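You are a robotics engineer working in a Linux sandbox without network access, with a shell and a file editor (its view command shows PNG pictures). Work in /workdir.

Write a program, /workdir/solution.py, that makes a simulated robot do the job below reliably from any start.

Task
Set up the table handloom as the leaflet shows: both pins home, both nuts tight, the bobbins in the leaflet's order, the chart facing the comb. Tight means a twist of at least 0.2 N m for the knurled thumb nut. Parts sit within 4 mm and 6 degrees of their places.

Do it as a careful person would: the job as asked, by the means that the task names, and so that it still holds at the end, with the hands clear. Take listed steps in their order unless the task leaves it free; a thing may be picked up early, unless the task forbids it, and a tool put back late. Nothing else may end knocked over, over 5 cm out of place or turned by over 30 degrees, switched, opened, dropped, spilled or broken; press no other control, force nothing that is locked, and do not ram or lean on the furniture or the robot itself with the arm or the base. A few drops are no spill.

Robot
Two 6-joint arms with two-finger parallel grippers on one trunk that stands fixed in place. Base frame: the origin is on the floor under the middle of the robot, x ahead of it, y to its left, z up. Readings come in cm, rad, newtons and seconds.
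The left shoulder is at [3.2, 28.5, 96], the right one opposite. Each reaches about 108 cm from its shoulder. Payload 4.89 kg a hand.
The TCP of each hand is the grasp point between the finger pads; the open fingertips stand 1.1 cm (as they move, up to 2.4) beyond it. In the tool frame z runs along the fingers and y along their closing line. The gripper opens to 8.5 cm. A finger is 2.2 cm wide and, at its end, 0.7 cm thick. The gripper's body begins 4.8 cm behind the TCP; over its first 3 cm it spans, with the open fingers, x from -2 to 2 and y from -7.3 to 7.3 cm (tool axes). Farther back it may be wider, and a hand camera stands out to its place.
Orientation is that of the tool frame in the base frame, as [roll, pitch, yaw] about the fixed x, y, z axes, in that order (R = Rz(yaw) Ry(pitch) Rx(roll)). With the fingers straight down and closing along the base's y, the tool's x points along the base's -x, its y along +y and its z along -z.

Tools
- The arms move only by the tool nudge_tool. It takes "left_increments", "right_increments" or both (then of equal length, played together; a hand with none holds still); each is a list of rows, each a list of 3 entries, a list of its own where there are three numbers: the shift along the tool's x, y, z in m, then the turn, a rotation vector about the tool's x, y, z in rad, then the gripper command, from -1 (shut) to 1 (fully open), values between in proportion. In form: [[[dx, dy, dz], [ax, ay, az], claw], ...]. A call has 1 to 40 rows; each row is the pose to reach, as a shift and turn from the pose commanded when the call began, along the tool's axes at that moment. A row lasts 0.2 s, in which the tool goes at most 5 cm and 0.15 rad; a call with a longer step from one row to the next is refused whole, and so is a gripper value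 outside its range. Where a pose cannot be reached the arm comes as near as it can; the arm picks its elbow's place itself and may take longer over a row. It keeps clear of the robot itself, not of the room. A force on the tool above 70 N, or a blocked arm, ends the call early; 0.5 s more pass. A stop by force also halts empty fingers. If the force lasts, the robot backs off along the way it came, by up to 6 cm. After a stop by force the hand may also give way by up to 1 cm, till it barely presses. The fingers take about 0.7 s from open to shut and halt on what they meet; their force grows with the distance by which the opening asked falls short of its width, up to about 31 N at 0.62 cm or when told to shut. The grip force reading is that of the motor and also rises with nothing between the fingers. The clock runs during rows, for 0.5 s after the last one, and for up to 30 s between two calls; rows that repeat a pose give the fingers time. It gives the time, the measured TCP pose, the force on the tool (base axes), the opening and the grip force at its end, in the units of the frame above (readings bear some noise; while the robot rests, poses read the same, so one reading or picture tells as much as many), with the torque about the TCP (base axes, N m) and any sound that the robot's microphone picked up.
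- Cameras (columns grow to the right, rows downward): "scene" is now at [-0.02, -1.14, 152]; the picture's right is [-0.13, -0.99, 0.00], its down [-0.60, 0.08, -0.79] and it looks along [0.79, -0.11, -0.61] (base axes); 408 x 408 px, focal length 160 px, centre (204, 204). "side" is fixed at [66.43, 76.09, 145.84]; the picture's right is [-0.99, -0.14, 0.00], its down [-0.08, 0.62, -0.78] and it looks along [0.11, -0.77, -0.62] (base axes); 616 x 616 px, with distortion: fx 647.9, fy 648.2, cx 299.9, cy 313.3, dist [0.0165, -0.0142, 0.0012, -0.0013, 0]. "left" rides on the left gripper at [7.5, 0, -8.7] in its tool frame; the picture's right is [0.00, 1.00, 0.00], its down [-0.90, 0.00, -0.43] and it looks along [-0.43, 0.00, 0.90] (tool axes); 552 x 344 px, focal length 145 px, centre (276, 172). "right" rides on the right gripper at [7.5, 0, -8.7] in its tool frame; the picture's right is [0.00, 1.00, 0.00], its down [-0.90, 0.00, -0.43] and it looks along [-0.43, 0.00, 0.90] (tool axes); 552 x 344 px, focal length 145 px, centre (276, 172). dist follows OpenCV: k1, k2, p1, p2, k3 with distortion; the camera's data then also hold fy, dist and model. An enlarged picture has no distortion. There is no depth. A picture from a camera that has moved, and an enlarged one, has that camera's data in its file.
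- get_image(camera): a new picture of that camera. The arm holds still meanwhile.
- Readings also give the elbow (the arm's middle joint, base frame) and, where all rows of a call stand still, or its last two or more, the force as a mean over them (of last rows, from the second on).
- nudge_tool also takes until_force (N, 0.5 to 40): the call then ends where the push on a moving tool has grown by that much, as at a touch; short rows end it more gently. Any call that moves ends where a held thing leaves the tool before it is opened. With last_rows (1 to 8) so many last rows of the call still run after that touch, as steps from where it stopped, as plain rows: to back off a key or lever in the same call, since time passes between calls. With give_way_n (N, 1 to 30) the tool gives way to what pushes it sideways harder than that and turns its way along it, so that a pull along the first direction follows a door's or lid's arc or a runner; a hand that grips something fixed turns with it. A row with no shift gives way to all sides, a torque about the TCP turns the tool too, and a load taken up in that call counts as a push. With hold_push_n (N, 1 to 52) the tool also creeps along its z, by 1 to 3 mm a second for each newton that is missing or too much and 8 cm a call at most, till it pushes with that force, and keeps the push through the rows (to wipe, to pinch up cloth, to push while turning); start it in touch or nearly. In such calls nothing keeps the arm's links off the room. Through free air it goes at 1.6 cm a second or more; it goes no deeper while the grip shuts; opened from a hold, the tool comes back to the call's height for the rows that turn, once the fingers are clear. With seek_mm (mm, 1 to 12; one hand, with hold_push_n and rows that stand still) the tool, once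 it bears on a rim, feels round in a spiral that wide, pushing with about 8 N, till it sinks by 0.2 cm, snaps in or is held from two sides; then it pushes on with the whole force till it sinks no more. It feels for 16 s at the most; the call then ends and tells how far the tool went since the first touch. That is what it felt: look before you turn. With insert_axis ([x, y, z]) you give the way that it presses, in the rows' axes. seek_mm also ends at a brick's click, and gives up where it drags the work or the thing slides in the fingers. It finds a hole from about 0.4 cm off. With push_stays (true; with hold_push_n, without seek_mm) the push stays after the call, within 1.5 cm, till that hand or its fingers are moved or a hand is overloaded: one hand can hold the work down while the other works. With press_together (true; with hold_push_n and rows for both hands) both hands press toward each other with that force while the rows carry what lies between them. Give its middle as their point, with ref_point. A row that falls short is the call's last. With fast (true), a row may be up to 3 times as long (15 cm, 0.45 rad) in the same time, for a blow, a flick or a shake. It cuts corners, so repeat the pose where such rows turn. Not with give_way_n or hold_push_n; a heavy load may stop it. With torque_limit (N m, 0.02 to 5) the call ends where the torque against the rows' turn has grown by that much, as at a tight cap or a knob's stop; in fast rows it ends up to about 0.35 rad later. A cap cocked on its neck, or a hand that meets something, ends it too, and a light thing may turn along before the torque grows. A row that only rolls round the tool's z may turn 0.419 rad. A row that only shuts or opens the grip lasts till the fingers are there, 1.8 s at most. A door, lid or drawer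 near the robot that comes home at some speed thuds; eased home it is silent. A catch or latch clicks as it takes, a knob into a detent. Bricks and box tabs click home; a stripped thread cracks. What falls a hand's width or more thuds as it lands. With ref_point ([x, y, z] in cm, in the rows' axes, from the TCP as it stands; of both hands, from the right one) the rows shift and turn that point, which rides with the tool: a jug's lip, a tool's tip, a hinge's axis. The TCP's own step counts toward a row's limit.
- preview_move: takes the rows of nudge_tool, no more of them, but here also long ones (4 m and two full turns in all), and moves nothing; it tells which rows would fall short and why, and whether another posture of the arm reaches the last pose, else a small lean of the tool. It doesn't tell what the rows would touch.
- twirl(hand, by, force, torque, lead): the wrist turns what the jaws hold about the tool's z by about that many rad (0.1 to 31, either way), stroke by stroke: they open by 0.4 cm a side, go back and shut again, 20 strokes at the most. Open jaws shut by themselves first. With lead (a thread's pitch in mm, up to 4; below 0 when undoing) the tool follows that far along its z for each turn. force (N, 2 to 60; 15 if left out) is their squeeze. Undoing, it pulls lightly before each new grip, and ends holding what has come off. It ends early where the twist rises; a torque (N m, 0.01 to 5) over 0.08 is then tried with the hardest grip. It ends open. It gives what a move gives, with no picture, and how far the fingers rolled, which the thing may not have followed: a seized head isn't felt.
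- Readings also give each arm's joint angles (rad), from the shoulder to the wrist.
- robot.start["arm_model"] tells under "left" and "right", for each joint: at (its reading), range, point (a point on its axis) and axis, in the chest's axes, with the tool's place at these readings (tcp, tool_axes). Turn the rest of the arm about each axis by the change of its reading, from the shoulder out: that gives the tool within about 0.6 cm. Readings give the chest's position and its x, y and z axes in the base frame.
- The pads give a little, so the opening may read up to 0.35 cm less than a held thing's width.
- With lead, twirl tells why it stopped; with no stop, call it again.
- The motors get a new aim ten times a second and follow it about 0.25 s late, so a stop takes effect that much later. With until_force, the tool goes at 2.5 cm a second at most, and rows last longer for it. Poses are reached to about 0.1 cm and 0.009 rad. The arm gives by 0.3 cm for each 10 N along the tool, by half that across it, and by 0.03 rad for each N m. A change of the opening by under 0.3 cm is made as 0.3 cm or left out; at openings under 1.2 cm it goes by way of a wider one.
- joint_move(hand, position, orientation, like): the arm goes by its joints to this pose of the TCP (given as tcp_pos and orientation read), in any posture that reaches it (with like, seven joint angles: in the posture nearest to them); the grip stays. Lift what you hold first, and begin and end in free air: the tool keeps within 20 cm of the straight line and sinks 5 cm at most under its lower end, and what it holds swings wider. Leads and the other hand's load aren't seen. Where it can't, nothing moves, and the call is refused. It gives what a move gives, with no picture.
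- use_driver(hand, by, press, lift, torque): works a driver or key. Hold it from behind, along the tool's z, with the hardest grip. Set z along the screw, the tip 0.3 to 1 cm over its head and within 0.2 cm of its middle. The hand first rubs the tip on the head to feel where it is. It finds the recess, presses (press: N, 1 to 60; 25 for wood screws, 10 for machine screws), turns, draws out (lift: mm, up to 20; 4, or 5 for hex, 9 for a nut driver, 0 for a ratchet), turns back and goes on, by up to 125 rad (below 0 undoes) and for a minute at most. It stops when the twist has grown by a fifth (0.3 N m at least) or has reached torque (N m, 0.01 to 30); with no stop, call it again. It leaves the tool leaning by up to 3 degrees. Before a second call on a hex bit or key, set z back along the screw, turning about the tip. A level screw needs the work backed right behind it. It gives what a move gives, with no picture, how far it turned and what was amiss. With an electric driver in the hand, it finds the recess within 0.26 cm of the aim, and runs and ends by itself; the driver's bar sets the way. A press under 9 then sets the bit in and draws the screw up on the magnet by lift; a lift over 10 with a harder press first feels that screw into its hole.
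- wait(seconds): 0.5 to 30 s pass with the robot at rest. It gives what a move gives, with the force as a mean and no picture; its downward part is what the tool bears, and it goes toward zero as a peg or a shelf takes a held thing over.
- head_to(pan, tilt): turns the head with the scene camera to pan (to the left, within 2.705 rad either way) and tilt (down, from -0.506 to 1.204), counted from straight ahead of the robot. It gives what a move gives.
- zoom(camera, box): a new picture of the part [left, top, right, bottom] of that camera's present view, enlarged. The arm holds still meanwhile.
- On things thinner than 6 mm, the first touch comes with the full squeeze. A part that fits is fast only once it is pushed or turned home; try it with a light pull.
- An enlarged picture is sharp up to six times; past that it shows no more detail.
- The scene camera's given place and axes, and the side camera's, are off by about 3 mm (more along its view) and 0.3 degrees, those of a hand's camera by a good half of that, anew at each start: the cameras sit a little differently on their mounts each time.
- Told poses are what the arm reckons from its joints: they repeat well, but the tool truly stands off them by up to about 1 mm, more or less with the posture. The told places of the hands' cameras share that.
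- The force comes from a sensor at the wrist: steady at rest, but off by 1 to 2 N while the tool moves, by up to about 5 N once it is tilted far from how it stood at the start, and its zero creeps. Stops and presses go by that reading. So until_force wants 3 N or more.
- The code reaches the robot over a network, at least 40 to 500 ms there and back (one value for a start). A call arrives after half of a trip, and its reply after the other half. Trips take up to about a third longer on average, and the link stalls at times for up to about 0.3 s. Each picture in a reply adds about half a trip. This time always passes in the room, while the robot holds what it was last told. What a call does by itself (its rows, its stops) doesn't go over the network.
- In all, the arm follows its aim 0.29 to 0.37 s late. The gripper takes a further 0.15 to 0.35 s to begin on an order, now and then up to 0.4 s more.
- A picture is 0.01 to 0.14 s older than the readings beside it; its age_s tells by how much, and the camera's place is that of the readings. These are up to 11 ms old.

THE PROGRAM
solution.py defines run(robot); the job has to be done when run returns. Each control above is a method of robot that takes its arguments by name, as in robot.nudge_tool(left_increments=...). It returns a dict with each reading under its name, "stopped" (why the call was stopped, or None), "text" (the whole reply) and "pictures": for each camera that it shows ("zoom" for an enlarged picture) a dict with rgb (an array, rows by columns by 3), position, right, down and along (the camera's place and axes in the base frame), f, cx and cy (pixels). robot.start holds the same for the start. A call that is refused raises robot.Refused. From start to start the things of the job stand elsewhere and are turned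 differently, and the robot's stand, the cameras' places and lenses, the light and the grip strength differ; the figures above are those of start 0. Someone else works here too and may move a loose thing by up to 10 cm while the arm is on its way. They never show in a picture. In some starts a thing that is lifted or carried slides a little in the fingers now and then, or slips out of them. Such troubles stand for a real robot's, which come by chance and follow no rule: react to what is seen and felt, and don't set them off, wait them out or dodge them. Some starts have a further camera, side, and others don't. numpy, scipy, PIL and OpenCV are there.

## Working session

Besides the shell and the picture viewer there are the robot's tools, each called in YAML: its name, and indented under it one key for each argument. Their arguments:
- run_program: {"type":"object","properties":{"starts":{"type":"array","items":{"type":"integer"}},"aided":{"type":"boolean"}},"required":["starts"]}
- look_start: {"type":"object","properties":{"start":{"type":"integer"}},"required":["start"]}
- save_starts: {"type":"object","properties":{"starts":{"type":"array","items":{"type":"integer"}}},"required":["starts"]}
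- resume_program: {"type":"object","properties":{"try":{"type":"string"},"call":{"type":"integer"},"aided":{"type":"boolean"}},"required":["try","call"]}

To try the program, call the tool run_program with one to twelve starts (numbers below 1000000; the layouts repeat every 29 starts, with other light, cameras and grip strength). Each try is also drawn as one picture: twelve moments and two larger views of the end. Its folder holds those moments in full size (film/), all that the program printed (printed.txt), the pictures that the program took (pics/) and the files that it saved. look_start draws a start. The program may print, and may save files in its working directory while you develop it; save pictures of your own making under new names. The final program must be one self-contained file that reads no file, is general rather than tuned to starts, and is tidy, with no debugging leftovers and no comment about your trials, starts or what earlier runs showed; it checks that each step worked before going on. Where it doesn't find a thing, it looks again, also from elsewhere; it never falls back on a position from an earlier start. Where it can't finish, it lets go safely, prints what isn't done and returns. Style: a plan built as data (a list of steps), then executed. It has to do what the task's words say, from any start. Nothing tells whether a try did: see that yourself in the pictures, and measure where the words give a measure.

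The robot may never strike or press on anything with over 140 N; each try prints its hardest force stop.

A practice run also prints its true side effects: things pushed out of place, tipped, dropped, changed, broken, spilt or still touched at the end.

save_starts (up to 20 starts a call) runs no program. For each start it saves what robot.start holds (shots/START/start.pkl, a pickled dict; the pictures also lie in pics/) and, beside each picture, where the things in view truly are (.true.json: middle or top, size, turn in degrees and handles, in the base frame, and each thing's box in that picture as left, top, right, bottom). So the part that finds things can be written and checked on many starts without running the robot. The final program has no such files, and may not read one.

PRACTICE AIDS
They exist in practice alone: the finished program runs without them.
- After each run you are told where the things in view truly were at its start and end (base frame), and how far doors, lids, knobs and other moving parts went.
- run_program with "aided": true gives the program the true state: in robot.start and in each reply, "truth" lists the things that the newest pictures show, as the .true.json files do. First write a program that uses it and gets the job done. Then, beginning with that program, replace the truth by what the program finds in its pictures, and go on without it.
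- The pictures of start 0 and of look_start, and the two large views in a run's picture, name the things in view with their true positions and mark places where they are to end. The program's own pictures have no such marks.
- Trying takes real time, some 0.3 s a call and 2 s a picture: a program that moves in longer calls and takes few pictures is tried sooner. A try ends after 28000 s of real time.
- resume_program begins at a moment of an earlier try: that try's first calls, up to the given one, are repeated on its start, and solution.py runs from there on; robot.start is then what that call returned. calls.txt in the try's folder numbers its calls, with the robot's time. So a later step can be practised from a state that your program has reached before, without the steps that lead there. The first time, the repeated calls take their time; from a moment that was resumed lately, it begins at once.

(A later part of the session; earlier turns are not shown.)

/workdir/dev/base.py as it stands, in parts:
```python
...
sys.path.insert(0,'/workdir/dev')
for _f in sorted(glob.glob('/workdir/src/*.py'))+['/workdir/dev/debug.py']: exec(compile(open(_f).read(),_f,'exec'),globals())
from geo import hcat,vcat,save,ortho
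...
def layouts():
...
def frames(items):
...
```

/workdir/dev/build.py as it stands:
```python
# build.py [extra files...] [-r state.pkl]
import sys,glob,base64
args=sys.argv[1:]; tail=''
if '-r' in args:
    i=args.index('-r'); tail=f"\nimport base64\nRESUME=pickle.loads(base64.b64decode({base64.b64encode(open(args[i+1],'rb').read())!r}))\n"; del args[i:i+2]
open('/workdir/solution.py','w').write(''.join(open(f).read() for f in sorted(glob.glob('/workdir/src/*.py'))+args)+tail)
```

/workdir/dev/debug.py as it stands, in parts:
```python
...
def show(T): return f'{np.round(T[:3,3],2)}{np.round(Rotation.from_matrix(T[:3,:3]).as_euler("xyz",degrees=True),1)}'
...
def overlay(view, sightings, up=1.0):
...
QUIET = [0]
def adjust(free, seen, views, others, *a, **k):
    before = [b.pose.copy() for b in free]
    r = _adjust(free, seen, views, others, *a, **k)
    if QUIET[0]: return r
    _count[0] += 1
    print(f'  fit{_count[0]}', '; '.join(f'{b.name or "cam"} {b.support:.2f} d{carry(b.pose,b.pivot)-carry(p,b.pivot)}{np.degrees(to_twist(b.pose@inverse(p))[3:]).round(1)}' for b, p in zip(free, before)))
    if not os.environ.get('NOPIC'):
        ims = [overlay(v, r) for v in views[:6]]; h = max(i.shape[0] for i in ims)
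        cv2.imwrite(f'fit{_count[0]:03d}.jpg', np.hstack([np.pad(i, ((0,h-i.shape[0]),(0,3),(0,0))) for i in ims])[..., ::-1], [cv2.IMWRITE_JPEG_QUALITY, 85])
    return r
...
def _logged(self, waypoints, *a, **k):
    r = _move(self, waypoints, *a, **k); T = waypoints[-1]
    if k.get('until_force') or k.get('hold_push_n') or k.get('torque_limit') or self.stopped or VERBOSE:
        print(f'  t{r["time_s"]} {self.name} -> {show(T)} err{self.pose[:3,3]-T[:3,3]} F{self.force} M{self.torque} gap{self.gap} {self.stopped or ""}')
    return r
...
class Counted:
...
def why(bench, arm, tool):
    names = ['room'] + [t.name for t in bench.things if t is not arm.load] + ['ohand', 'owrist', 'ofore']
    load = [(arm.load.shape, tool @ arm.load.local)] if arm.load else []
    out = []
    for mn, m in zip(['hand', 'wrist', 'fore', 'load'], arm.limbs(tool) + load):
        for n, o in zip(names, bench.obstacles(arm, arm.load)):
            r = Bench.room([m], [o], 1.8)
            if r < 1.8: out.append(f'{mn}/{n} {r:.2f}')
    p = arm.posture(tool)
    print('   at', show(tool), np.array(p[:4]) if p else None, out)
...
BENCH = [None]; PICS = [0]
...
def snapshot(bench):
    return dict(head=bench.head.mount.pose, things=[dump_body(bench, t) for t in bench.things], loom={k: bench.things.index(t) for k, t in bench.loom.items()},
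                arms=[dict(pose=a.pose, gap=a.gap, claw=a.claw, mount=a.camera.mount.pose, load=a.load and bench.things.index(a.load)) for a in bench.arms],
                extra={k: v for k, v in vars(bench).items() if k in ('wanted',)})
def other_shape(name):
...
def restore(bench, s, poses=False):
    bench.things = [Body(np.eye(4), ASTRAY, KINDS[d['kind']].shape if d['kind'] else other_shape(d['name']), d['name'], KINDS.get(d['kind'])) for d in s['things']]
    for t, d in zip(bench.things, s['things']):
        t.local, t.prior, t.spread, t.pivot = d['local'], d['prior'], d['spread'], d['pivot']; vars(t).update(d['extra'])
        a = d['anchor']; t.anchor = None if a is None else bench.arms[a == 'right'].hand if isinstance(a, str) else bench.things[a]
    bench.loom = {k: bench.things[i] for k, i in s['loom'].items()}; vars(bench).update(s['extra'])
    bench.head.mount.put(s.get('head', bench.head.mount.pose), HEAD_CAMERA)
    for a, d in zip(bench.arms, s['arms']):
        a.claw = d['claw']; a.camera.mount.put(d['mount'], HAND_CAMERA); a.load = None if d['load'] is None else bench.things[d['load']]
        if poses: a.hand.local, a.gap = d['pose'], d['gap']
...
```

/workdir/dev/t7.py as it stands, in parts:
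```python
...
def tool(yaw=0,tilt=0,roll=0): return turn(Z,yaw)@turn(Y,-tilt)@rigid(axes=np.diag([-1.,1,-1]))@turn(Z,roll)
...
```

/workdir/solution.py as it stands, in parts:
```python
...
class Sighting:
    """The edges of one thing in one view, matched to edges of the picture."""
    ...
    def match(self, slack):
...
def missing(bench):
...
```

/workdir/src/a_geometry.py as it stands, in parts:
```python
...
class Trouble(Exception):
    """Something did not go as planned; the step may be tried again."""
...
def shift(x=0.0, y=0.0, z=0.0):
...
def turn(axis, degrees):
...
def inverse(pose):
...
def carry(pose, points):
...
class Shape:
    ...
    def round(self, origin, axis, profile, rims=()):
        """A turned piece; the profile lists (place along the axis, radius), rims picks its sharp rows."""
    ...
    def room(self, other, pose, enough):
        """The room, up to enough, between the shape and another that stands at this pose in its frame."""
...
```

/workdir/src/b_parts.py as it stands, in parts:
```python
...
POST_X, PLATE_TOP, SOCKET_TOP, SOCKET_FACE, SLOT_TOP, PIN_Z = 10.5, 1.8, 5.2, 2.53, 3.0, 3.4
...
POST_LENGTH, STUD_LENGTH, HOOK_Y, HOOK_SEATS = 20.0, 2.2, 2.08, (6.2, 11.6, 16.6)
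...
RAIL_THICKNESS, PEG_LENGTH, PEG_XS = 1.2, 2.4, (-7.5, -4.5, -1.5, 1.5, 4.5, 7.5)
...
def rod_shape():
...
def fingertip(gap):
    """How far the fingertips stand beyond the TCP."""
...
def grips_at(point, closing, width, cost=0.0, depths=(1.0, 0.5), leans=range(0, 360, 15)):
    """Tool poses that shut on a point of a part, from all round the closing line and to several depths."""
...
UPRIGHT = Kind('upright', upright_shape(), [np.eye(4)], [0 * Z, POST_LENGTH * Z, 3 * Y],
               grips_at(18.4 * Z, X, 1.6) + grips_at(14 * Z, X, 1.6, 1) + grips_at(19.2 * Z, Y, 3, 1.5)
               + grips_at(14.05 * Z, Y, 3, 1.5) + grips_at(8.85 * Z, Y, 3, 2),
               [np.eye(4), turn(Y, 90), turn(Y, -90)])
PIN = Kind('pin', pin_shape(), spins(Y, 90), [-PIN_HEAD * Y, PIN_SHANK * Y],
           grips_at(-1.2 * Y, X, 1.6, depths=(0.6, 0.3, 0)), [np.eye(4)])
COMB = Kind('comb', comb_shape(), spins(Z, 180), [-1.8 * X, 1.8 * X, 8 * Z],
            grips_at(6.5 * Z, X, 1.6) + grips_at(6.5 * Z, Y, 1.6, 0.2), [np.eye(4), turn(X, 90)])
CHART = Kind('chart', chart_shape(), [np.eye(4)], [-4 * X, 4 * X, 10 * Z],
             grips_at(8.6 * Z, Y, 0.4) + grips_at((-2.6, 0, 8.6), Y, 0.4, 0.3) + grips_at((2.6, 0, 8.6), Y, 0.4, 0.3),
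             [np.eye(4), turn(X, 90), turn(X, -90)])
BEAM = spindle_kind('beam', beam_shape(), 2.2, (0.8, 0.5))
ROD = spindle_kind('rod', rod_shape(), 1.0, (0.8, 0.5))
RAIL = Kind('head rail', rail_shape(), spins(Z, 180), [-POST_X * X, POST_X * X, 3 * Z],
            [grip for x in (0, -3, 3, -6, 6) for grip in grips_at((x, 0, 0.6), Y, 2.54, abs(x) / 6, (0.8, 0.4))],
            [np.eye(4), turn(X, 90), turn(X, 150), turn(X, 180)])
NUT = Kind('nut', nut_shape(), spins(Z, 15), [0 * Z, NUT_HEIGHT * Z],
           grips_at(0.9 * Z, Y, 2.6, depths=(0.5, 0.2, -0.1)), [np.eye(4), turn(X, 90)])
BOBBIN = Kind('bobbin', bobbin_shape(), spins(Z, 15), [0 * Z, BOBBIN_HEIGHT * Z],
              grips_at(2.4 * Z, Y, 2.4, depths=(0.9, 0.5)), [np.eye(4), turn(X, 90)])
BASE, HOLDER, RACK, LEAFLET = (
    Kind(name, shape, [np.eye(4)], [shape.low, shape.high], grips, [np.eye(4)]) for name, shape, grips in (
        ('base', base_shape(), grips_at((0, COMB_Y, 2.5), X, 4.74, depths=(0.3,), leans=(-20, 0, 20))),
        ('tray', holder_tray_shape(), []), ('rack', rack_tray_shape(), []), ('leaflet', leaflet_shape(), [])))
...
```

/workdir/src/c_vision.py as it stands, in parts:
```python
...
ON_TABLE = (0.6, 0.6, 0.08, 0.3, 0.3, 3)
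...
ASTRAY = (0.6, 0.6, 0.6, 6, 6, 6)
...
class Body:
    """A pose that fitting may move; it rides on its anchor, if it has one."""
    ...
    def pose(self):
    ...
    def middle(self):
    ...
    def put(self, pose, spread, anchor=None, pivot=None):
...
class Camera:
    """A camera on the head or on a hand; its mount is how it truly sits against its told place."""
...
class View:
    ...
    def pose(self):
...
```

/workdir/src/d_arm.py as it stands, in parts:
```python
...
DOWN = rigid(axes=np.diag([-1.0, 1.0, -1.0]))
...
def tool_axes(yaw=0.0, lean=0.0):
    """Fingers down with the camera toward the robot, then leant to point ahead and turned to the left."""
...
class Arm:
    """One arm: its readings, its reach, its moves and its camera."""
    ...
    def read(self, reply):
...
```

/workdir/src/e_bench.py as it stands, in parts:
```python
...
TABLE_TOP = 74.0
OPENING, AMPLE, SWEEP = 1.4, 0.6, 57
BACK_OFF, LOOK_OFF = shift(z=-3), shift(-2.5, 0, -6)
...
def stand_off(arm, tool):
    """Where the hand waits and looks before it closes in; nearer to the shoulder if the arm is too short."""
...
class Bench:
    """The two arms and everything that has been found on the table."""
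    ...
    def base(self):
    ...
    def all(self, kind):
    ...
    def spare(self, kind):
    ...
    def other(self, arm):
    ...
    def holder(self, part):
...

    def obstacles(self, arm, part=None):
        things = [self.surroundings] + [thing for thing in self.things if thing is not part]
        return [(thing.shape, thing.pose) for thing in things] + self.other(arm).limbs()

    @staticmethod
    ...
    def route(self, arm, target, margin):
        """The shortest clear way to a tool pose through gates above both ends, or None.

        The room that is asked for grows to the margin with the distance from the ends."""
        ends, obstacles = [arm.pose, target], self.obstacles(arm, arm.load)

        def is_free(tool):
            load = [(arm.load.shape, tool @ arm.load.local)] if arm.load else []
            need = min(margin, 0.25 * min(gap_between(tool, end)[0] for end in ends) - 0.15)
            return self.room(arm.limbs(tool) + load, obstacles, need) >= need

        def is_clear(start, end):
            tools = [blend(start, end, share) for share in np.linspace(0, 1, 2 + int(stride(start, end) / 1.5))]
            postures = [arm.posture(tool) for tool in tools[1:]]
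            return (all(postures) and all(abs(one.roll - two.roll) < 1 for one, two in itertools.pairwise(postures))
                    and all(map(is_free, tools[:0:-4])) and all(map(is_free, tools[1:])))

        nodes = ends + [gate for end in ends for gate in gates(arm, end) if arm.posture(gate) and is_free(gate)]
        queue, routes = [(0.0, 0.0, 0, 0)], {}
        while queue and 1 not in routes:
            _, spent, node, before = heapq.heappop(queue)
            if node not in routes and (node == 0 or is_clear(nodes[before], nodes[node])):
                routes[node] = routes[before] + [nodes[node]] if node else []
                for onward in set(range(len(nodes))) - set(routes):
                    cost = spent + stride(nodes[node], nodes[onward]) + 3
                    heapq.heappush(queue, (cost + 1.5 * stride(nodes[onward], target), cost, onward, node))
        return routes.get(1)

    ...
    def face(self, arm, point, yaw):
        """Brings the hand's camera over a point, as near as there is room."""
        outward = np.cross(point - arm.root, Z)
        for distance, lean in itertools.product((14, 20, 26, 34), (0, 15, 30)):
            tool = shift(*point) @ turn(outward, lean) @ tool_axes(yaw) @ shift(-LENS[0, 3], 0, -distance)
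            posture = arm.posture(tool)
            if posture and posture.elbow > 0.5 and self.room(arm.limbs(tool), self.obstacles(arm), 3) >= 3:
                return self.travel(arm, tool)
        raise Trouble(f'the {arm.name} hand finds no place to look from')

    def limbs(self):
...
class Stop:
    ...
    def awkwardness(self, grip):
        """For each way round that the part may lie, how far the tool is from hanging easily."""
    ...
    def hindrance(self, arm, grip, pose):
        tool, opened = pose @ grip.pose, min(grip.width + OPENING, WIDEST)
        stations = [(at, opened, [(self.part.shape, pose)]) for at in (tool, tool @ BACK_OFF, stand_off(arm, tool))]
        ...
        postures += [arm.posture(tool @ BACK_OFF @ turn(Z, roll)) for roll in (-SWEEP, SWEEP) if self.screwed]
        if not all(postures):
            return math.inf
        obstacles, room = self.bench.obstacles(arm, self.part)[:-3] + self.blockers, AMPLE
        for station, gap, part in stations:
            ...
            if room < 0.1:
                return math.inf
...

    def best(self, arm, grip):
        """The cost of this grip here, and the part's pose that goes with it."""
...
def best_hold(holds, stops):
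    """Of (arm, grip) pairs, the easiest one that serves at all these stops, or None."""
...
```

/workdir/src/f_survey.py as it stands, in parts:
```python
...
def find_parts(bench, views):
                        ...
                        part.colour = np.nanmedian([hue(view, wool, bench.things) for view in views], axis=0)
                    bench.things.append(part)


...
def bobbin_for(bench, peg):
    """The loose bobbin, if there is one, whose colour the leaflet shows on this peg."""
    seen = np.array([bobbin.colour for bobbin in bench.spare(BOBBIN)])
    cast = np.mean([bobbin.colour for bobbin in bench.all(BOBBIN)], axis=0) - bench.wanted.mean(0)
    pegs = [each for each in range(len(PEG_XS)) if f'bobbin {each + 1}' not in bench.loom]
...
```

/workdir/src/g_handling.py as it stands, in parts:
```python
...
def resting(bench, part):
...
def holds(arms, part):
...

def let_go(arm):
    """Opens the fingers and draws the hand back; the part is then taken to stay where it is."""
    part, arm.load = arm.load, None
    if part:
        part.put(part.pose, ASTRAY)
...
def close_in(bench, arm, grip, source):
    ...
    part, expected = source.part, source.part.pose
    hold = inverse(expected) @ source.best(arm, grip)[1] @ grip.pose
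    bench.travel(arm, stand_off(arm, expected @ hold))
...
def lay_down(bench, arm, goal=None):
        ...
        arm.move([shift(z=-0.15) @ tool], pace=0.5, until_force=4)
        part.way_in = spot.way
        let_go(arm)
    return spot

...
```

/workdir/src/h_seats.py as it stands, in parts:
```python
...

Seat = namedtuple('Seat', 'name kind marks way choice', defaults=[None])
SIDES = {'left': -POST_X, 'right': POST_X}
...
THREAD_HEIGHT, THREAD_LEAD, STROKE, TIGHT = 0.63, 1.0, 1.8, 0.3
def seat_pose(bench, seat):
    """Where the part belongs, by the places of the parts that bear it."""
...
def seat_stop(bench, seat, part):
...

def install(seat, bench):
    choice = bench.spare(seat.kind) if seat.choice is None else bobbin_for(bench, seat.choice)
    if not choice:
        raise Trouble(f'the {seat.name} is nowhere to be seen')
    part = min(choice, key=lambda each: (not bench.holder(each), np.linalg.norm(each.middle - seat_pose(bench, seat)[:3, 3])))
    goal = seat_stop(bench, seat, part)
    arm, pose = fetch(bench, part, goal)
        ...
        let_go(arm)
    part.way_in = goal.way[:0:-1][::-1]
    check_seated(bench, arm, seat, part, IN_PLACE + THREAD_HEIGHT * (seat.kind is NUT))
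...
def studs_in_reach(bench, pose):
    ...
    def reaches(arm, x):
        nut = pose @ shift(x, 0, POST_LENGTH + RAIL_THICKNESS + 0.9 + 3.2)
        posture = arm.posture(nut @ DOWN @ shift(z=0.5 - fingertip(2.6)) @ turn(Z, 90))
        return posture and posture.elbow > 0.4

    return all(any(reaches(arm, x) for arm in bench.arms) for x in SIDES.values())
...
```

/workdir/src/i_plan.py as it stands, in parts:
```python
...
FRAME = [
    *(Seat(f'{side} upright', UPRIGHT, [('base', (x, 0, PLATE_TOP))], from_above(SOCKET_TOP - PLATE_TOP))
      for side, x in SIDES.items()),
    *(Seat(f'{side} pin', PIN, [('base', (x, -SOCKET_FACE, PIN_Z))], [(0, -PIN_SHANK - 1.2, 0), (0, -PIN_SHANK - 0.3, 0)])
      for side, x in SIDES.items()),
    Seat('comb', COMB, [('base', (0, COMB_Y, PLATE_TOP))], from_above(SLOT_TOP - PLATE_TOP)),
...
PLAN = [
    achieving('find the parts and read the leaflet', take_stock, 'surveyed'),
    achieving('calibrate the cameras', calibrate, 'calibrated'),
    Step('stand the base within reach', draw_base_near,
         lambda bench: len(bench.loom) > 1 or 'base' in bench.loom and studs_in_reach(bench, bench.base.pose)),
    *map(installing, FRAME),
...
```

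```bash
cd /workdir; cat > dev/sub.py <<'EOF'
def sub(path, old, new, count=1):
    path='/workdir/'+path; s=open(path).read(); assert old in s, (path, old); open(path,'w').write(s.replace(old,new,count))
EOF
python3 - <<'EOF'
exec(open('dev/sub.py').read())
sub('src/h_seats.py','goal.way[:0:-1][::-1]','goal.way')
sub('src/g_handling.py','hold = inverse(expected) @ source.best','hold = inverse(source.pose) @ source.best')
sub('src/e_bench.py','''    def obstacles(self, arm, part=None):
        things = [self.surroundings] + [thing for thing in self.things if thing is not part]
        return [(thing.shape, thing.pose) for thing in things] + self.other(arm).limbs()
''','''    def obstacles(self, part=None):
        return [(thing.shape, thing.pose) for thing in [self.surroundings] + self.things if thing is not part]
''')
sub('src/e_bench.py','self.obstacles(arm, arm.load)','self.obstacles(arm.load) + self.other(arm).limbs()')
sub('src/e_bench.py','self.obstacles(arm), 3)','self.obstacles(), 3)')
sub('src/e_bench.py','self.bench.obstacles(arm, self.part)[:-3]','self.bench.obstacles(self.part)')
sub('dev/debug.py','bench.obstacles(arm, arm.load)','bench.obstacles(arm.load) + bench.other(arm).limbs()')
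sub('dev/debug.py'," F{self.force} M{self.torque} "," F{r[self.name+\"_contact_force\"]} ")
sub('dev/debug.py',"if k in ('wanted',)}","if k in ('wanted', 'achieved')}")
sub('dev/debug.py',"claw=a.claw,","claw=a.claw, grasp=a.grasp,")
sub('dev/debug.py',"a.claw = d['claw'];","a.claw = d['claw']; a.grasp = d.get('grasp', 0);")
sub('dev/debug.py',"{b.support:.2f} d","{b.support:.2f}/{b.shown:.1f} d")
sub('dev/debug.py',"for b, p in zip(free, before)))","for b, p in zip(free, before) if b.name))")
sub('src/f_survey.py','''    seen = np.array([bobbin.colour for bobbin in bench.spare(BOBBIN)])
''','''    if bench.wanted is None or not bench.spare(BOBBIN):
        return []
    seen = np.array([bobbin.colour for bobbin in bench.spare(BOBBIN)])
''')
sub('src/f_survey.py','''                    bench.things.append(part)''','''                    if kind is not BOBBIN or np.isfinite(part.colour).all():
                        bench.things.append(part)''')
EOF
sed -n 1,30p dev/summ.txt | cut -c1-150; python3 -c "
import json; d=json.load(open('/workdir/shots/7/pics/000_scene.true.json')); print(json.dumps(d)[:900])"
```

```text
== 0 ['scene', 'right', 'left', 'side'] [62.25, 16.78, 102.38] [55.87, -33.62, 109.99] [0.01, 0.0, 95.99] [-0.133, 0.656]
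    black wool bobbin [74.1, 25.3, 76.4] [2.4, 2.4, 3.6] -95.0 0 [74.6, 78.2] 
    blue wool bobbin [73.3, 16.6, 76.4] [2.4, 2.4, 3.6] -95.0 0 [74.6, 78.2] 
    carpet chart [82.0, 28.5, 79.6] [8.0, 0.4, 10.0] -95.0 0 [74.6, 84.6] 
    cream wool bobbin [74.8, 34.1, 76.4] [2.4, 2.4, 3.6] -95.0 0 [74.6, 78.2] 
    green wool bobbin [73.0, 12.2, 76.4] [2.4, 2.4, 3.6] -95.0 0 [74.6, 78.2] 
    head rail [85.1, -28.7, 77.4] [24.1, 3.1, 3.6] 1.0 0 [75.6, 79.2] 
    heddle rod [88.6, -49.2, 75.9] [23.8, 1.8, 1.8] -159.0 0 [75.0, 76.8] 
    locking pin [67.0, 16.7, 75.4] [1.6, 8.0, 1.6] -5.0 0 [74.6, 76.2] 
    locking pin [68.1, 30.1, 75.4] [1.6, 8.0, 1.6] -5.0 0 [74.6, 76.2] 
    loom base [80.5, -7.0, 76.6] [27.0, 14.4, 5.2] -90.0 0 [74.0, 79.2] 
    loom upright [89.7, 17.3, 85.7] [1.6, 6.6, 22.2] -95.0 0 [74.6, 96.8] 
    loom upright [90.7, 30.3, 85.7] [1.6, 6.6, 22.2] -95.0 0 [74.6, 96.8] 
    red wool bobbin [73.7, 20.9, 76.4] [2.4, 2.4, 3.6] -95.0 0 [74.6, 78.2] 
    warp beam [80.1, -33.9, 76.7] [23.8, 2.2, 2.2] 5.0 0 [75.6, 77.8] 
    warp beam [80.5, -38.9, 76.7] [23.8, 2.2, 2.2] 5.0 0 [75.6, 77.8] 
    yellow wool bobbin [74.4, 29.7, 76.4] [2.4, 2.4, 3.6] -95.0 0 [74.6, 78.2] 
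== 1 ['scene', 'right', 'left', 'side'] [71.59, 35.39, 102.42] [52.08, -20.79, 109.47] [-0.0, -0.01, 95.99] [-0.049, 0.6]
    black wool bobbin [80.5, 29.9, 76.4] [2.4, 2.4, 3.6] -89.0 0 [74.6, 78.2] 
    blue wool bobbin [80.7, 21.1, 76.4] [2.4, 2.4, 3.6] -89.0 0 [74.6, 78.2] 
    carpet chart [88.1, 33.9, 79.6] [8.0, 0.4, 10.0] -89.0 0 [74.6, 84.6] 
    cream wool bobbin [80.3, 38.7, 76.4] [2.4, 2.4, 3.6] -89.0 0 [74.6, 78.2] 
    green wool bobbin [80.9, 16.7, 76.4] [2.4, 2.4, 3.6] -89.0 0 [74.6, 78.2] 
    head rail [87.0, -22.8, 77.4] [24.1, 3.1, 3.6] -169.0 0 [75.6, 79.2] 
    heddle rod [82.5, -42.2, 76.1] [23.8, 1.8, 1.8] -3.0 0 [75.2, 77.0] 
    locking pin [74.1, 34.0, 75.4] [1.6, 8.0, 1.6] 1.0 0 [74.6, 76.2] 
    locking pin [74.4, 20.5, 75.4] [1.6, 8.0, 1.6] 1.0 0 [74.6, 76.2] 
    loom base [86.2, -2.0, 76.6] [27.0, 14.4, 5.2] -86.0 0 [74.0, 79.2] 
    loom upright [96.5, 36.6, 85.7] [1.6, 6.6, 22.2] -89.0 0 [74.6, 96.8] 
    loom upright [96.9, 23.6, 85.7] [1.6, 6.6, 22.2] -89.0 0 [74.6, 96.8] 
{"time_s": 0.0, "things": [{"name": "loom base", "centre": [73.3, 3.6, 76.6], "size": [27.0, 14.4, 5.2], "yaw": -88.0, "tilt": 0, "foot_top_z": [74.0, 79.2], "box": [153, 237, 211, 265]}, {"name": "locking pin", "centre": [63.0, 40.0, 75.4], "size": [1.6, 8.0, 1.6], "yaw": 0.0, "tilt": 0, "foot_top_z": [74.6, 76.2], "box": [90, 269, 109, 274]}, {"name": "loom upright", "centre": [85.5, 29.0, 85.7], "size": [1.6, 6.6, 22.2], "yaw": -90.0, "tilt": 0, "foot_top_z": [74.6, 96.8], "box": [125, 205, 136, 236]}, {"name": "locking pin", "centre": [63.0, 26.5, 75.4], "size": [1.6, 8.0, 1.6], "yaw": 0.0, "tilt": 0, "foot_top_z": [74.6, 76.2], "box": [121, 267, 140, 272]}, {"name": "loom upright", "centre": [85.5, 42.0, 85.7], "size": [1.6, 6.6, 22.2], "yaw": -90.0, "tilt": 0,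 "foot_top_z": [74.6, 96.8], "box": [97, 207, 111, 234]}, {"name": "warp beam", "centre": [74.6, -23.1, 76.7], "size": [23.8
```

```bash
cd /workdir; cat > dev/fake.py <<'EOF'
# kinematic dry run without pictures
import numpy as np,pickle
from scipy.spatial.transform import Rotation
class Fake:
    class Refused(Exception): pass
    def __init__(s,start): s.start=pickle.load(open(f'/workdir/shots/{start}/start.pkl','rb')); s.r=dict(s.start); s.r['stopped']=None; s.r['text']=''; s.tw=0; s.width=lambda h:0
    def twirl(s,hand,by,**k):
        s.tw+=by; t=s.tw>39; s.r['time_s']+=9
        if s.tw>42: s.tw=0
        s.r[hand+'_finger_gap']=4.0; s.r[hand+'g']=0
        return dict(s.r,stopped='the twist' if t else None,**{'fingers rolled':0.01 if t else by})
    def nudge_tool(s,**k):
        for h in('left','right'):
            rows=k.get(h+'_increments')
            if not rows: continue
            assert len(rows)<=40
            p=np.zeros(3);q=Rotation.identity()
            for d,a,g in rows:
                assert np.linalg.norm(np.array(d)-p)<=.05 and (Rotation.from_rotvec(a)*q.inv()).magnitude()<=.15 and -1<=g<=1
                p=np.array(d);q=Rotation.from_rotvec(a)
            R=Rotation.from_euler('xyz',s.r[h+'_orientation'])
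            s.r[h+'_tcp_pos']=np.array(s.r[h+'_tcp_pos'])+100*R.apply(p); s.r[h+'_orientation']=(R*q).as_euler('xyz')
            key=h+'g'
            if g>-1: s.r[h+'_finger_gap']=(g+1)*4.25
            elif s.r.get(key,1)>-1: s.r[h+'_finger_gap']=s.width(h)
            s.r[key]=g; s.r['time_s']=round(s.r['time_s']+.2*len(rows)+.7,1)
        return dict(s.r)
EOF
cat > dev/dry.py <<'EOF'
exec(open('/workdir/dev/base.py').read())
from fake import Fake
os.chdir('/tmp'); LAY=layouts()
class V: mount=None
Bench.look=Bench.watch=lambda *a,**k:[V]
def adjust(free,seen,*a,**k):
    for t in seen: t.support=0.8; t.shown=1
Camera.picture=lambda *a:None
View=lambda *a:V
Arm.move=_move
def seed(bench,s):
    items=LAY[s]; B,L=frames(items); R=B@shift(31.9,0,0)@turn(Z,2)
    def add(kind,pose): bench.things.append(Body(pose,ON_TABLE,kind.shape,kind.name,kind)); return bench.things[-1]
    bench.loom['base']=add(BASE,B); add(HOLDER,L); add(RACK,R); add(LEAFLET,B@shift(-12,19,0)@turn(Z,-8))
    for x in(4.5,-8.5): add(UPRIGHT,L@shift(x,16.23,.6))
    for x in(8.5,-5): add(PIN,L@shift(x,-6.3,1.4)@turn(Z,90))
    add(COMB,L@shift(7.5,7.73,.6)); add(CHART,L@shift(-6.03,7.73,.6))
    for x in(-2.03,10.5): add(NUT,L@shift(x,13.74,.6))
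    bench.wanted=np.random.rand(6,3)
    for x,c in zip((-11,-6.6,-2.2,2.2,6.6,11),(1,3,5,0,2,4)): add(BOBBIN,L@shift(x,0,.6)).colour=bench.wanted[c]
    for kind,name,xs in((RAIL,'rail',[-10]),(BEAM,'beam',[-5,0]),(ROD,'rod',[4.5,8.5])):
        got=[i for i in items if name in i[0]]
        for i in got: add(kind,shift(*i[1])@turn(Z,i[2])@turn(X,i[3] if kind is RAIL else 0)@shift(*-kind.shape.middle))
        for x in xs[::-1]+[13,17,21]:
            p=R@shift(x,0,1.6-kind.shape.low[2])@turn(Z,90)
            if len(bench.all(kind))<len(xs) and bench.room([(kind.shape,p)],[(t.shape,t.pose) for t in bench.things[4:]],1)>=1: add(kind,p)
    bench.achieved|={'calibrated'}
for name in('lay_down','hand_over','draw_base_near'):
    def wrap(f,name=name):
        def g(*a,**k):
            b=a[0].base.pose.copy(); r=f(*a,**k); print(' ',name,a[1].name if len(a)>1 else show(inverse(b)@a[0].base.pose),bool(r),end=';'); return r
        return g
    globals()[name]=wrap(globals()[name])
PLAN[2]=PLAN[2]._replace(act=draw_base_near)
def dry(s):
    f=Fake(s); bench=Bench(f); seed(bench,s); f.width=lambda h:bench.arms[h=='right'].grasp
    for a in bench.arms: a.hand.local=shift(78,27*a.side,110)@tool_axes(0,10); f.r[a.name+'_tcp_pos']=a.pose[:3,3]; f.r[a.name+'_orientation']=Rotation.from_matrix(a.pose[:3,:3]).as_euler('xyz')
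    bench.achieved.add('surveyed'); t0=time.process_time(); print('==',s,end=' ')
    for step in PLAN:
        if not step.is_done(bench):
            t=time.process_time()
            try: step.act(bench)
            except Trouble as e: print('TROUBLE',step.name,e); break
            if time.process_time()-t>8: print(' slow',step.name,round(time.process_time()-t),end=';')
    print(' robot',f.r['time_s'],'cpu',round(time.process_time()-t0),flush=True)
    return bench
if __name__=='__main__':
    for s in sys.argv[1:]: dry(int(s))
EOF
python3 dev/dry.py 0 16 7 2>&1 | tail -30 | cut -c1-300
```

```text
== 0   draw_base_near [ 1. -3.  0.][ 0.  0. -6.] False;  lay_down left True; robot 1082.4 cpu 35
== 16   draw_base_near [ 2.09 -8.37  0.  ][ 0.  0. -6.] False;  lay_down left True; robot 1089.7 cpu 32
/workdir/src/e_bench.py:120: UserWarning: Gimbal lock detected. Setting third angle to zero since it is not possible to uniquely determine all angles.
  arm.move(route)
/workdir/src/d_arm.py:118: UserWarning: Gimbal lock detected. Setting third angle to zero since it is not possible to uniquely determine all angles.
  self.move([self.pose], rest=3)
/workdir/src/g_handling.py:32: UserWarning: Gimbal lock detected. Setting third angle to zero since it is not possible to uniquely determine all angles.
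  arm.move([tool @ BACK_OFF])
/workdir/src/g_handling.py:33: UserWarning: Gimbal lock detected. Setting third angle to zero since it is not possible to uniquely determine all angles.
  arm.move([tool], pace=0.5, until_force=5)
== 7   lay_down left False;  hand_over left True; slow put the head rail in place 11; robot 1049.7 cpu 30
```

```bash
cd /workdir; python3 - <<'EOF'
exec(open('dev/sub.py').read())
sub('src/h_seats.py','''        nut = pose @ shift(x, 0, POST_LENGTH + RAIL_THICKNESS + 0.9 + 3.2)
        posture = arm.posture(nut @ DOWN @ shift(z=0.5 - fingertip(2.6)) @ turn(Z, 90))
        return posture and posture.elbow > 0.4
''','''        nut = pose @ shift(x, 0, PLATE_TOP + POST_LENGTH + RAIL_THICKNESS + THREAD_HEIGHT)
        posture = arm.posture(nut @ NUT.grips[0].pose @ BACK_OFF)
        return posture and posture.elbow > 0.36
''')
sub('dev/dry.py',"from fake import Fake","from fake import Fake\nimport warnings; warnings.simplefilter('ignore')")
EOF
python3 -c "
exec(open('/workdir/dev/base.py').read())
print(show(NUT.grips[0].pose))"; (python3 dev/dry.py $(seq 0 14) > /tmp/d1.txt 2>&1 & python3 dev/dry.py $(seq 15 28) > /tmp/d2.txt 2>&1; wait); cat /tmp/d1.txt /tmp/d2.txt | cut -c1-260
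```

```text
[0.   0.   2.76][180.   0. 180.]
== 0   lay_down left True; robot 1045.1 cpu 32
== 1   draw_base_near [-0.14 -2.    0.  ][0. 0. 0.] False;  lay_down left True;  lay_down left True; robot 1070.9 cpu 32
== 2   draw_base_near [-0.98 -1.02  0.  ][0. 0. 3.] False;  lay_down right True; slow put the back rod in place 11;  lay_down left True; robot 1091.2 cpu 35
== 3   lay_down left True; robot 1034.6 cpu 32
== 4   draw_base_near [ 0.5 -2.   0. ][ 0.  0. -3.] False;  lay_down left True; robot 1054.0 cpu 29
== 5   lay_down left True; robot 1043.5 cpu 31
== 6   lay_down left True; robot 1050.6 cpu 32
== 7   lay_down left False;  hand_over left True; slow put the head rail in place 11; robot 1049.7 cpu 31
== 8   lay_down left True; robot 1029.6 cpu 23
== 9   draw_base_near [-1.08 -0.91  0.  ][0. 0. 3.] False;  lay_down left True;   at [ 82.25 -13.33 107.35][180.  30. 128.] [ 0.86  1.78 -0.49  1.2 ] []
   at [77.92 12.24 84.86][ 180.    15.  -150.8] [ 0.89  2.17  0.   -0.01] ['hand/upright 0.83', 'hand/beam 0.69', 'hand/rod 1.42']
   at [77.17 11.82 81.42][-180.    15.  -150.8] [ 0.96  2.25  0.   -0.01] ['hand/upright 0.81', 'hand/bobbin 1.15', 'hand/rod 0.57']
   at [ 82.98 -12.13 104.82][180.  15. -82.] [ 0.66  1.48  0.26 -1.58] ['hand/bobbin 1.36', 'load/bobbin 0.58', 'load/head rail 1.60']
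   at [77.17 11.82 81.42][-180.    15.  -150.8] [ 0.96  2.25  0.   -0.01] ['hand/upright 0.81', 'hand/bobbin 1.15', 'hand/rod 0.57']
   at [ 82.98 -12.13 104.82][180.  15. -82.] [ 0.66  1.48  0.26 -1.58] ['hand/bobbin 1.36', 'load/bobbin 0.58', 'load/head rail 1.60']
TROUBLE put the bobbin 5 in place the right hand has no clear way
 robot 936.1 cpu 25
== 10   lay_down left True;   at [ 78.61 -11.94 106.75][180.   0. 103.] [0.75 1.49 0.   1.57] []
   at [70.53 29.54 84.86][-180.   15. -134.] [ 0.41  1.92  0.03 -0.11] ['hand/ohand -0.99', 'wrist/ohand -1.67']
   at [ 78.61 -11.94 106.75][180.   0. 103.] [0.75 1.49 0.   1.57] []
   at [70.53 29.54 84.86][-180.   15. -134.] [ 0.41  1.92  0.03 -0.11] ['hand/ohand -0.99', 'wrist/ohand -1.67']
TROUBLE put the bobbin 2 in place the right hand has no clear way
 robot 983.2 cpu 30
== 11   lay_down left True; robot 1041.0 cpu 31
== 12   lay_down left True; robot 1035.9 cpu 28
== 13   lay_down left True;  lay_down left True;  lay_down left True;TROUBLE put the left pin in place no grip takes the pin to its seat
 robot 121.3 cpu 5
== 14   lay_down left True; robot 1036.5 cpu 25
== 15   draw_base_near [-0.47 -0.53  0.  ][0. 0. 0.] False;  lay_down left True; robot 1051.1 cpu 31
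== 16   draw_base_near [-1.68 -4.63  0.  ][0. 0. 9.] False;  lay_down left True; robot 1064.4 cpu 29
== 17   lay_down left True; robot 1051.2 cpu 29
== 18   lay_down left True; robot 1027.0 cpu 27
== 19   draw_base_near [-0. -1.  0.][0. 0. 3.] False;  lay_down left True; robot 1058.1 cpu 30
== 20 TROUBLE put the back rod in place no grip gets at the rod
 robot 211.8 cpu 11
== 21   draw_base_near [ 2.23 -6.43  0.  ][0. 0. 6.] False;  lay_down left True;  lay_down left True;   at [ 83.33 -21.25 106.75][-180.    0.  109.] [ 0.66  1.45 -0.    1.33] []
   at [75.41 25.33 84.86][-180.    15.  -136.8] [ 0.36  1.9   0.03 -0.13] ['hand/ohand -0.35', 'wrist/ohand -1.15']
   at [ 83.33 -21.25 106.75][-180.    0.  109.] [ 0.66  1.45 -0.    1.33] []
   at [75.41 25.33 84.86][-180.    15.  -136.8] [ 0.36  1.9   0.03 -0.13] ['hand/ohand -0.35', 'wrist/ohand -1.15']
TROUBLE put the bobbin 4 in place the right hand has no clear way
 robot 976.9 cpu 26
== 22   lay_down left True; robot 1033.6 cpu 27
== 23   draw_base_near [ 1.76 -4.6   0.  ][ 0.  0. 12.] False;  lay_down left True;  lay_down left True; robot 1083.4 cpu 31
== 24  robot 1016.8 cpu 27
== 25   lay_down left True; robot 1033.0 cpu 28
== 26  robot 1023.3 cpu 25
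== 27   lay_down left True; robot 1034.9 cpu 29
== 28   lay_down left True;   at [68.71 17.18 81.42][-180.    15.  -138.9] [ 1.11  2.32  0.03 -0.12] ['hand/upright 0.47', 'hand/bobbin 1.22', 'hand/rod 0.78']
   at [ 73.53  -6.98 104.82][180.  15. -92.] [ 1.11  1.75  0.25 -1.31] ['hand/bobbin 1.36', 'load/bobbin 0.58', 'load/head rail 1.60']
   at [68.71 17.18 81.42][-180.    15.  -138.9] [ 1.11  2.32  0.03 -0.12] ['hand/upright 0.47', 'hand/bobbin 1.22', 'hand/rod 0.78']
   at [ 73.53  -6.98 104.82][180.  15. -92.] [ 1.11  1.75  0.25 -1.31] ['hand/bobbin 1.36', 'load/bobbin 0.58', 'load/head rail 1.60']
TROUBLE put the bobbin 5 in place the right hand has no clear way
 robot 919.5 cpu 23
```

```bash
cd /workdir; ls src; cat > dev/d2.py <<'EOF'
__name__='x'
exec(open('/workdir/dev/dry.py').read())
def explain(bench,stop,arm,grips,n=6):
    names=['room']+[t.name for t in bench.things if t is not stop.part]
    opts=sorted(((a+g.cost,i,j) for i,g in enumerate(grips) for j,a in enumerate(stop.awkwardness(g))))[:n]
    for a,i,j in opts:
        g=grips[i]; tool=stop.poses[j]@g.pose; out=[]
        for tn,t,gap in [('at',tool,g.width+OPENING),('off',stand_off(arm,tool),g.width+OPENING),('hov',shift(*stop.way[0])@tool,g.width)] if len(stop.way) else []:
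            if not arm.posture(t): out.append(tn+' unreach'); continue
            for mn,m in zip(['hand','wrist','fore'],arm.limbs(t,gap)):
                for nm,o in zip(names,bench.obstacles(stop.part)):
                    r=Bench.room([m],[o],0.3)
                    if r<0.3: out.append(f'{tn}:{mn}/{nm} {r:.2f}')
        print('  ',arm.name,round(a,2),show(tool),round(stop.hindrance(arm,g,stop.poses[j]),2),out)
EOF
cat > /tmp/e.py <<'EOF'
exec(open('/workdir/dev/d2.py').read())
b=dry(13); print(show(b.base.pose))
p=[t for t in b.spare(PIN)]; print([show(t.pose) for t in p], [a.load and a.load.name for a in b.arms])
g=seat_stop(b,FRAME[2],p[0]); 
for a in b.arms: explain(b,g,a,PIN.grips,5); print(sum(g.best(a,k)[0]<99 for k in PIN.grips))
for t in p:
    s=resting(b,t); print([sum(s.best(a,k)[0]<99 for k in PIN.grips) for a in b.arms],[sum(s.best(a,k)[0]+g.best(a,k)[0]<99 for k in PIN.grips) for a in b.arms])
b=dry(20)
for t in b.spare(ROD): print(show(t.pose)); explain(b,resting(b,t),b.arms[1],ROD.grips,3)
print([(t.name,show(t.pose)) for t in b.things if t.kind in (RACK,BEAM,RAIL)])
EOF
python3 /tmp/e.py 2>&1 | cut -c1-260; grep -A22 '^== 13 ' dev/summ.txt | grep -E 'pin|base' | cut -c1-100
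```

```text
a_geometry.py
b_parts.py
c_vision.py
d_arm.py
e_bench.py
f_survey.py
g_handling.py
h_seats.py
i_plan.py
== 13   lay_down left True;  lay_down left True;  lay_down left True;TROUBLE put the left pin in place no grip takes the pin to its seat
 robot 121.3 cpu 6
[72. -7. 74.][  0.   0. -80.]
['[61.   -7.6  74.62][-0.  0. -0.]', '[63.  28.5 75.4][0. 0. 0.]'] [None, None]
   left 0.02 [66.04  2.61 79.15][-180.   15. -170.] inf ['at:hand/base 0.01', 'at:hand/upright -0.78', 'off:hand/upright -1.13']
   left 0.02 [66.04  2.61 79.15][-180.   15. -170.] inf ['at:hand/base 0.01', 'at:hand/upright -0.78', 'off:hand/upright -1.13']
   left 0.15 [66.5   2.69 79.21][-180.    0. -170.] inf ['at:hand/base 0.11', 'at:hand/upright -3.30', 'off:hand/upright -2.86']
   left 0.15 [66.5   2.69 79.21][-180.    0. -170.] inf ['at:hand/base 0.11', 'at:hand/upright -3.30', 'off:hand/upright -2.86']
   left 0.21 [65.61  2.54 78.96][-180.   30. -170.] inf ['at:hand/base -0.00']
12
   right 0.02 [66.04  2.61 79.15][-180.   15. -170.] inf ['at:hand/base 0.01', 'at:hand/upright -0.78', 'off:hand/upright -1.13']
   right 0.02 [66.04  2.61 79.15][-180.   15. -170.] inf ['at:hand/base 0.01', 'at:hand/upright -0.78', 'off:hand/upright -1.13']
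   right 0.15 [66.5   2.69 79.21][-180.    0. -170.] inf ['at:hand/base 0.11', 'at:hand/upright -3.30', 'off:hand/upright -2.86']
   right 0.15 [66.5   2.69 79.21][-180.    0. -170.] inf ['at:hand/base 0.11', 'at:hand/upright -3.30', 'off:hand/upright -2.86']
   right 0.21 [65.61  2.54 78.96][-180.   30. -170.] inf ['at:hand/base -0.00']
12
[np.int64(16), np.int64(16)] [np.int64(0), np.int64(0)]
[np.int64(36), np.int64(16)] [np.int64(2), np.int64(2)]
== 20 TROUBLE put the back rod in place no grip gets at the rod
 robot 211.8 cpu 13
[ 75.  -47.1  74.9][0. 0. 1.]
   right 0.04 [ 74.45 -47.11  76.42][-180.   20. -179.] inf ['at:hand/room -0.19', 'at:hand/rack -0.29']
   right 0.04 [ 74.45 -47.11  76.42][-180.   20. -179.] inf ['at:hand/room -0.19', 'at:hand/rack -0.29']
   right 0.14 [ 75.   -47.1   76.51][-180.    0. -179.] inf ['at:hand/room 0.14', 'at:hand/rack -0.18']
[('rack', '[ 75.5 -33.9  74. ][  0.   0. -88.]'), ('head rail', '[ 73.8 -21.6  75.6][  0.   0. 165.]'), ('beam', '[ 74.5 -34.   76.7][0. 0. 0.]'), ('beam', '[73.42 -2.   82.5 ][  0.   0. -90.]')]
    locking pin [63.0, 16.5, 75.4] [1.6, 8.0, 1.6] 0.0 0 [74.6, 76.2] 
    locking pin [63.0, 30.0, 75.4] [1.6, 8.0, 1.6] 0.0 0 [74.6, 76.2] 
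    loom base [72.0, -7.0, 76.6] [27.0, 14.4, 5.2] -80.0 0 [74.0, 79.2] 
```

```bash
cd /workdir; python3 - <<'EOF'
exec(open('dev/sub.py').read())
sub('src/b_parts.py','''           grips_at(-1.2 * Y, X, 1.6, depths=(0.6, 0.3, 0)), [np.eye(4)])''','''           grips_at(-1.45 * Y, X, 1.6, depths=(0.6, 0.3, 0), leans=np.arange(-60, 61, 7.5)), [np.eye(4)])''')
sub('src/b_parts.py',"rod_shape(), 1.0, (0.8, 0.5))","rod_shape(), 1.0, (0.8, 0.5, 0.3))")
sub('src/e_bench.py','''        if not all(postures):
            return math.inf
''','''        if not all(postures) or arm.side * (self.bench.base.middle[1] - tool[1, 3]) > CROSSING:
            return math.inf
''')
sub('src/e_bench.py','OPENING, AMPLE, SWEEP = 1.4, 0.6, 57','OPENING, AMPLE, CROSSING, SWEEP = 1.4, 0.6, 15, 57')
sub('src/h_seats.py','''def install(seat, bench):
    choice = bench.spare(seat.kind) if seat.choice is None else bobbin_for(bench, seat.choice)
    if not choice:
        raise Trouble(f'the {seat.name} is nowhere to be seen')
    part = min(choice, key=lambda each: (not bench.holder(each), np.linalg.norm(each.middle - seat_pose(bench, seat)[:3, 3])))
''','''def part_for(bench, seat):
    """Of the parts that suit the seat: one in a hand, else the nearest that needs no second grip, else the nearest."""
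    def is_handy(part):
        return bench.holder(part) or best_hold(holds(bench.arms, part), [seat_stop(bench, seat, part), resting(bench, part)])

    parts = bench.spare(seat.kind) if seat.peg is None else bobbin_for(bench, seat.peg)
    if not parts:
        raise Trouble(f'the {seat.name} is nowhere to be seen')
    parts.sort(key=lambda part: 0 if bench.holder(part) else np.linalg.norm(part.middle - seat_pose(bench, seat)[:3, 3]))
    return next(filter(is_handy, parts), parts[0]) if len(parts) > 1 else parts[0]


def install(seat, bench):
    part = part_for(bench, seat)
''')
sub('src/h_seats.py',"'name kind marks way choice'","'name kind marks way peg'")
sub('src/g_handling.py','''        part.way_in = spot.way
        let_go(arm)
''','''        let_go(arm)
        part.put(shift(z=TABLE_TOP - carry(part.pose, part.shape.skin)[:, 2].min()) @ part.pose, ASTRAY)
        part.way_in = spot.way
''')
EOF
(python3 dev/dry.py $(seq 0 14) > /tmp/d1.txt 2>&1 & python3 dev/dry.py $(seq 15 28) > /tmp/d2.txt 2>&1; wait); cat /tmp/d1.txt /tmp/d2.txt | sed 's/lay_down left True/L/g; s/draw_base_near/drag/; s/False//' | cut -c1-220
```

```text
== 0   L; robot 1047.5 cpu 32
== 1   drag [-0.14 -2.    0.  ][0. 0. 0.] ;  L; robot 1048.7 cpu 30
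== 2   drag [-0.98 -1.02  0.  ][0. 0. 3.] ;  L; robot 1047.3 cpu 28
== 3   L; robot 1021.6 cpu 33
== 4   drag [ 0.5 -2.   0. ][ 0.  0. -3.] ;  L; robot 1053.4 cpu 29
== 5   L; robot 1035.0 cpu 32
== 6   L; robot 1038.4 cpu 34
== 7   lay_down right ;  hand_over right True; slow put the head rail in place 11; robot 1041.7 cpu 32
== 8   L; robot 1028.0 cpu 24
== 9   drag [-1.08 -0.91  0.  ][0. 0. 3.] ;  L; robot 1045.3 cpu 31
== 10   L; robot 1046.4 cpu 31
== 11   L; robot 1027.6 cpu 32
== 12   L; robot 1039.9 cpu 27
== 13 TROUBLE put the back rod in place the back rod is nowhere to be seen
 robot 210.0 cpu 9
== 14   L; robot 1037.5 cpu 26
== 15   drag [-0.47 -0.53  0.  ][0. 0. 0.] ;  L; robot 1053.1 cpu 29
== 16   drag [-1.68 -4.63  0.  ][0. 0. 9.] ;  L; robot 1056.6 cpu 25
== 17   L; robot 1047.7 cpu 29
== 18   L; robot 1022.0 cpu 25
== 19   drag [-0. -1.  0.][0. 0. 3.] ;  L; robot 1058.9 cpu 31
== 20 TROUBLE put the back rod in place no grip gets at the rod
 robot 212.0 cpu 15
== 21   drag [ 2.23 -6.43  0.  ][0. 0. 6.] ;  L;  L; robot 1073.1 cpu 28
== 22   L; robot 1033.8 cpu 28
== 23   drag [ 1.76 -4.6   0.  ][ 0.  0. 12.] ;  L;  L;  L; robot 1105.5 cpu 32
== 24  robot 1017.8 cpu 28
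== 25   L; robot 1030.2 cpu 29
== 26  robot 1018.2 cpu 29
== 27   L; robot 1035.1 cpu 32
== 28   L; robot 1033.3 cpu 29
```

```bash
cd /workdir; cat > dev/full.py <<'EOF'

import sys
LOG=open('log.txt','w',buffering=1); _print=print; RESUME=None; SKIP=()
def print(*a,**k):
    k.pop('flush',None); _print(*a,file=LOG,**k)
    if sys._getframe(1).f_code.co_name in('run','give_up') or str(a[0] if a else '').startswith('!'): _print(*a,**k)
NOW=[0]
_read=Arm.read
def _rd(self,reply): NOW[0]=reply.get('time_s',NOW[0]); return _read(self,reply)
Arm.read=_rd
_twirl=Arm.twirl
def _tw(self,*a):
    r=_twirl(self,*a); print(f'  t{NOW[0]} twirl {r:.2f} {show(self.pose)} gap{self.gap} {self.stopped or ""}'); return r
Arm.twirl=_tw
_bi2=Bench.__init__
def _bi3(self,robot):
    _bi2(self,robot)
    if RESUME: restore(self,RESUME)
Bench.__init__=_bi3
_lose=Bench.lose
def _ls(self,t): print(f'! lost {t.name} {t.support:.2f}/{t.shown:.1f} at {t.middle}'); _lose(self,t)
Bench.lose=_ls
def _tell(name):
    f=globals()[name]
    def g(*a,**k):
        print(f' > {name} t{NOW[0]}',*[x.name for x in a if isinstance(x,(Arm,Body,Seat))]); return f(*a,**k)
    globals()[name]=g
for _n in('lay_down','hand_over','find_in_hand','close_in','line_up','check_seated'): _tell(_n)
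_mis=misplacement
def misplacement(kind,pose,goal):
    r=_mis(kind,pose,goal)
    if sys._getframe(1).f_code.co_name=='check_seated': print(f'  misplaced {r:.2f}')
    return r
def _wrap(step):
    def act(bench):
        n=bench.robot.n; print(f'== {step.name} call {n} t{NOW[0]} cpu{time.process_time():.0f}')
        pickle.dump(snapshot(bench),open(f'state_{n}.pkl','wb')); QUIET[0]=step is _PLAN[0]
        try: step.act(bench)
        except Trouble: _print(f'[call {n}-{bench.robot.n} t{NOW[0]:.0f}]',end=' '); raise
        except Exception: traceback.print_exc(file=sys.stdout); traceback.print_exc(file=LOG); raise
        finally:
            if QUIET[0]:
                print('  stock',' '.join(f'{t.name[:4]}{t.support:.2f}/{t.shown:.1f}' for t in bench.things),'missing',missing(bench))
                cv2.imwrite(f'stock_{n}.jpg',np.vstack([np.pad(i,((0,2),(0,max(0,1700-i.shape[1])),(0,0)))[:,:1700] for i in [overlay(v,[s for t in bench.things for s in [Sighting(v,t,bench.things)] if len(s.points) and not s.match(0.08)]) for v in bench.views]])[...,::-1],[cv2.IMWRITE_JPEG_QUALITY,85])
    return step._replace(act=act,is_done=lambda b:step.is_done(b) or any(s in step.name for s in SKIP))
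_PLAN=PLAN; PLAN=[_wrap(s) for s in PLAN]
_run=run
def run(robot):
    robot=Counted(robot); _run(robot); pickle.dump(snapshot(BENCH[0]),open(f'state_{robot.n}.pkl','wb')); print(f'end call {robot.n} t{NOW[0]} cpu{time.process_time():.0f}')
EOF
python3 dev/build.py dev/debug.py dev/full.py && python3 -c "
import os; os.chdir('/tmp'); exec(open('/workdir/solution.py').read())"; df -h /workdir | tail -1
```

```text
/dev/vda        252G  1.9G   80G   3% /
```

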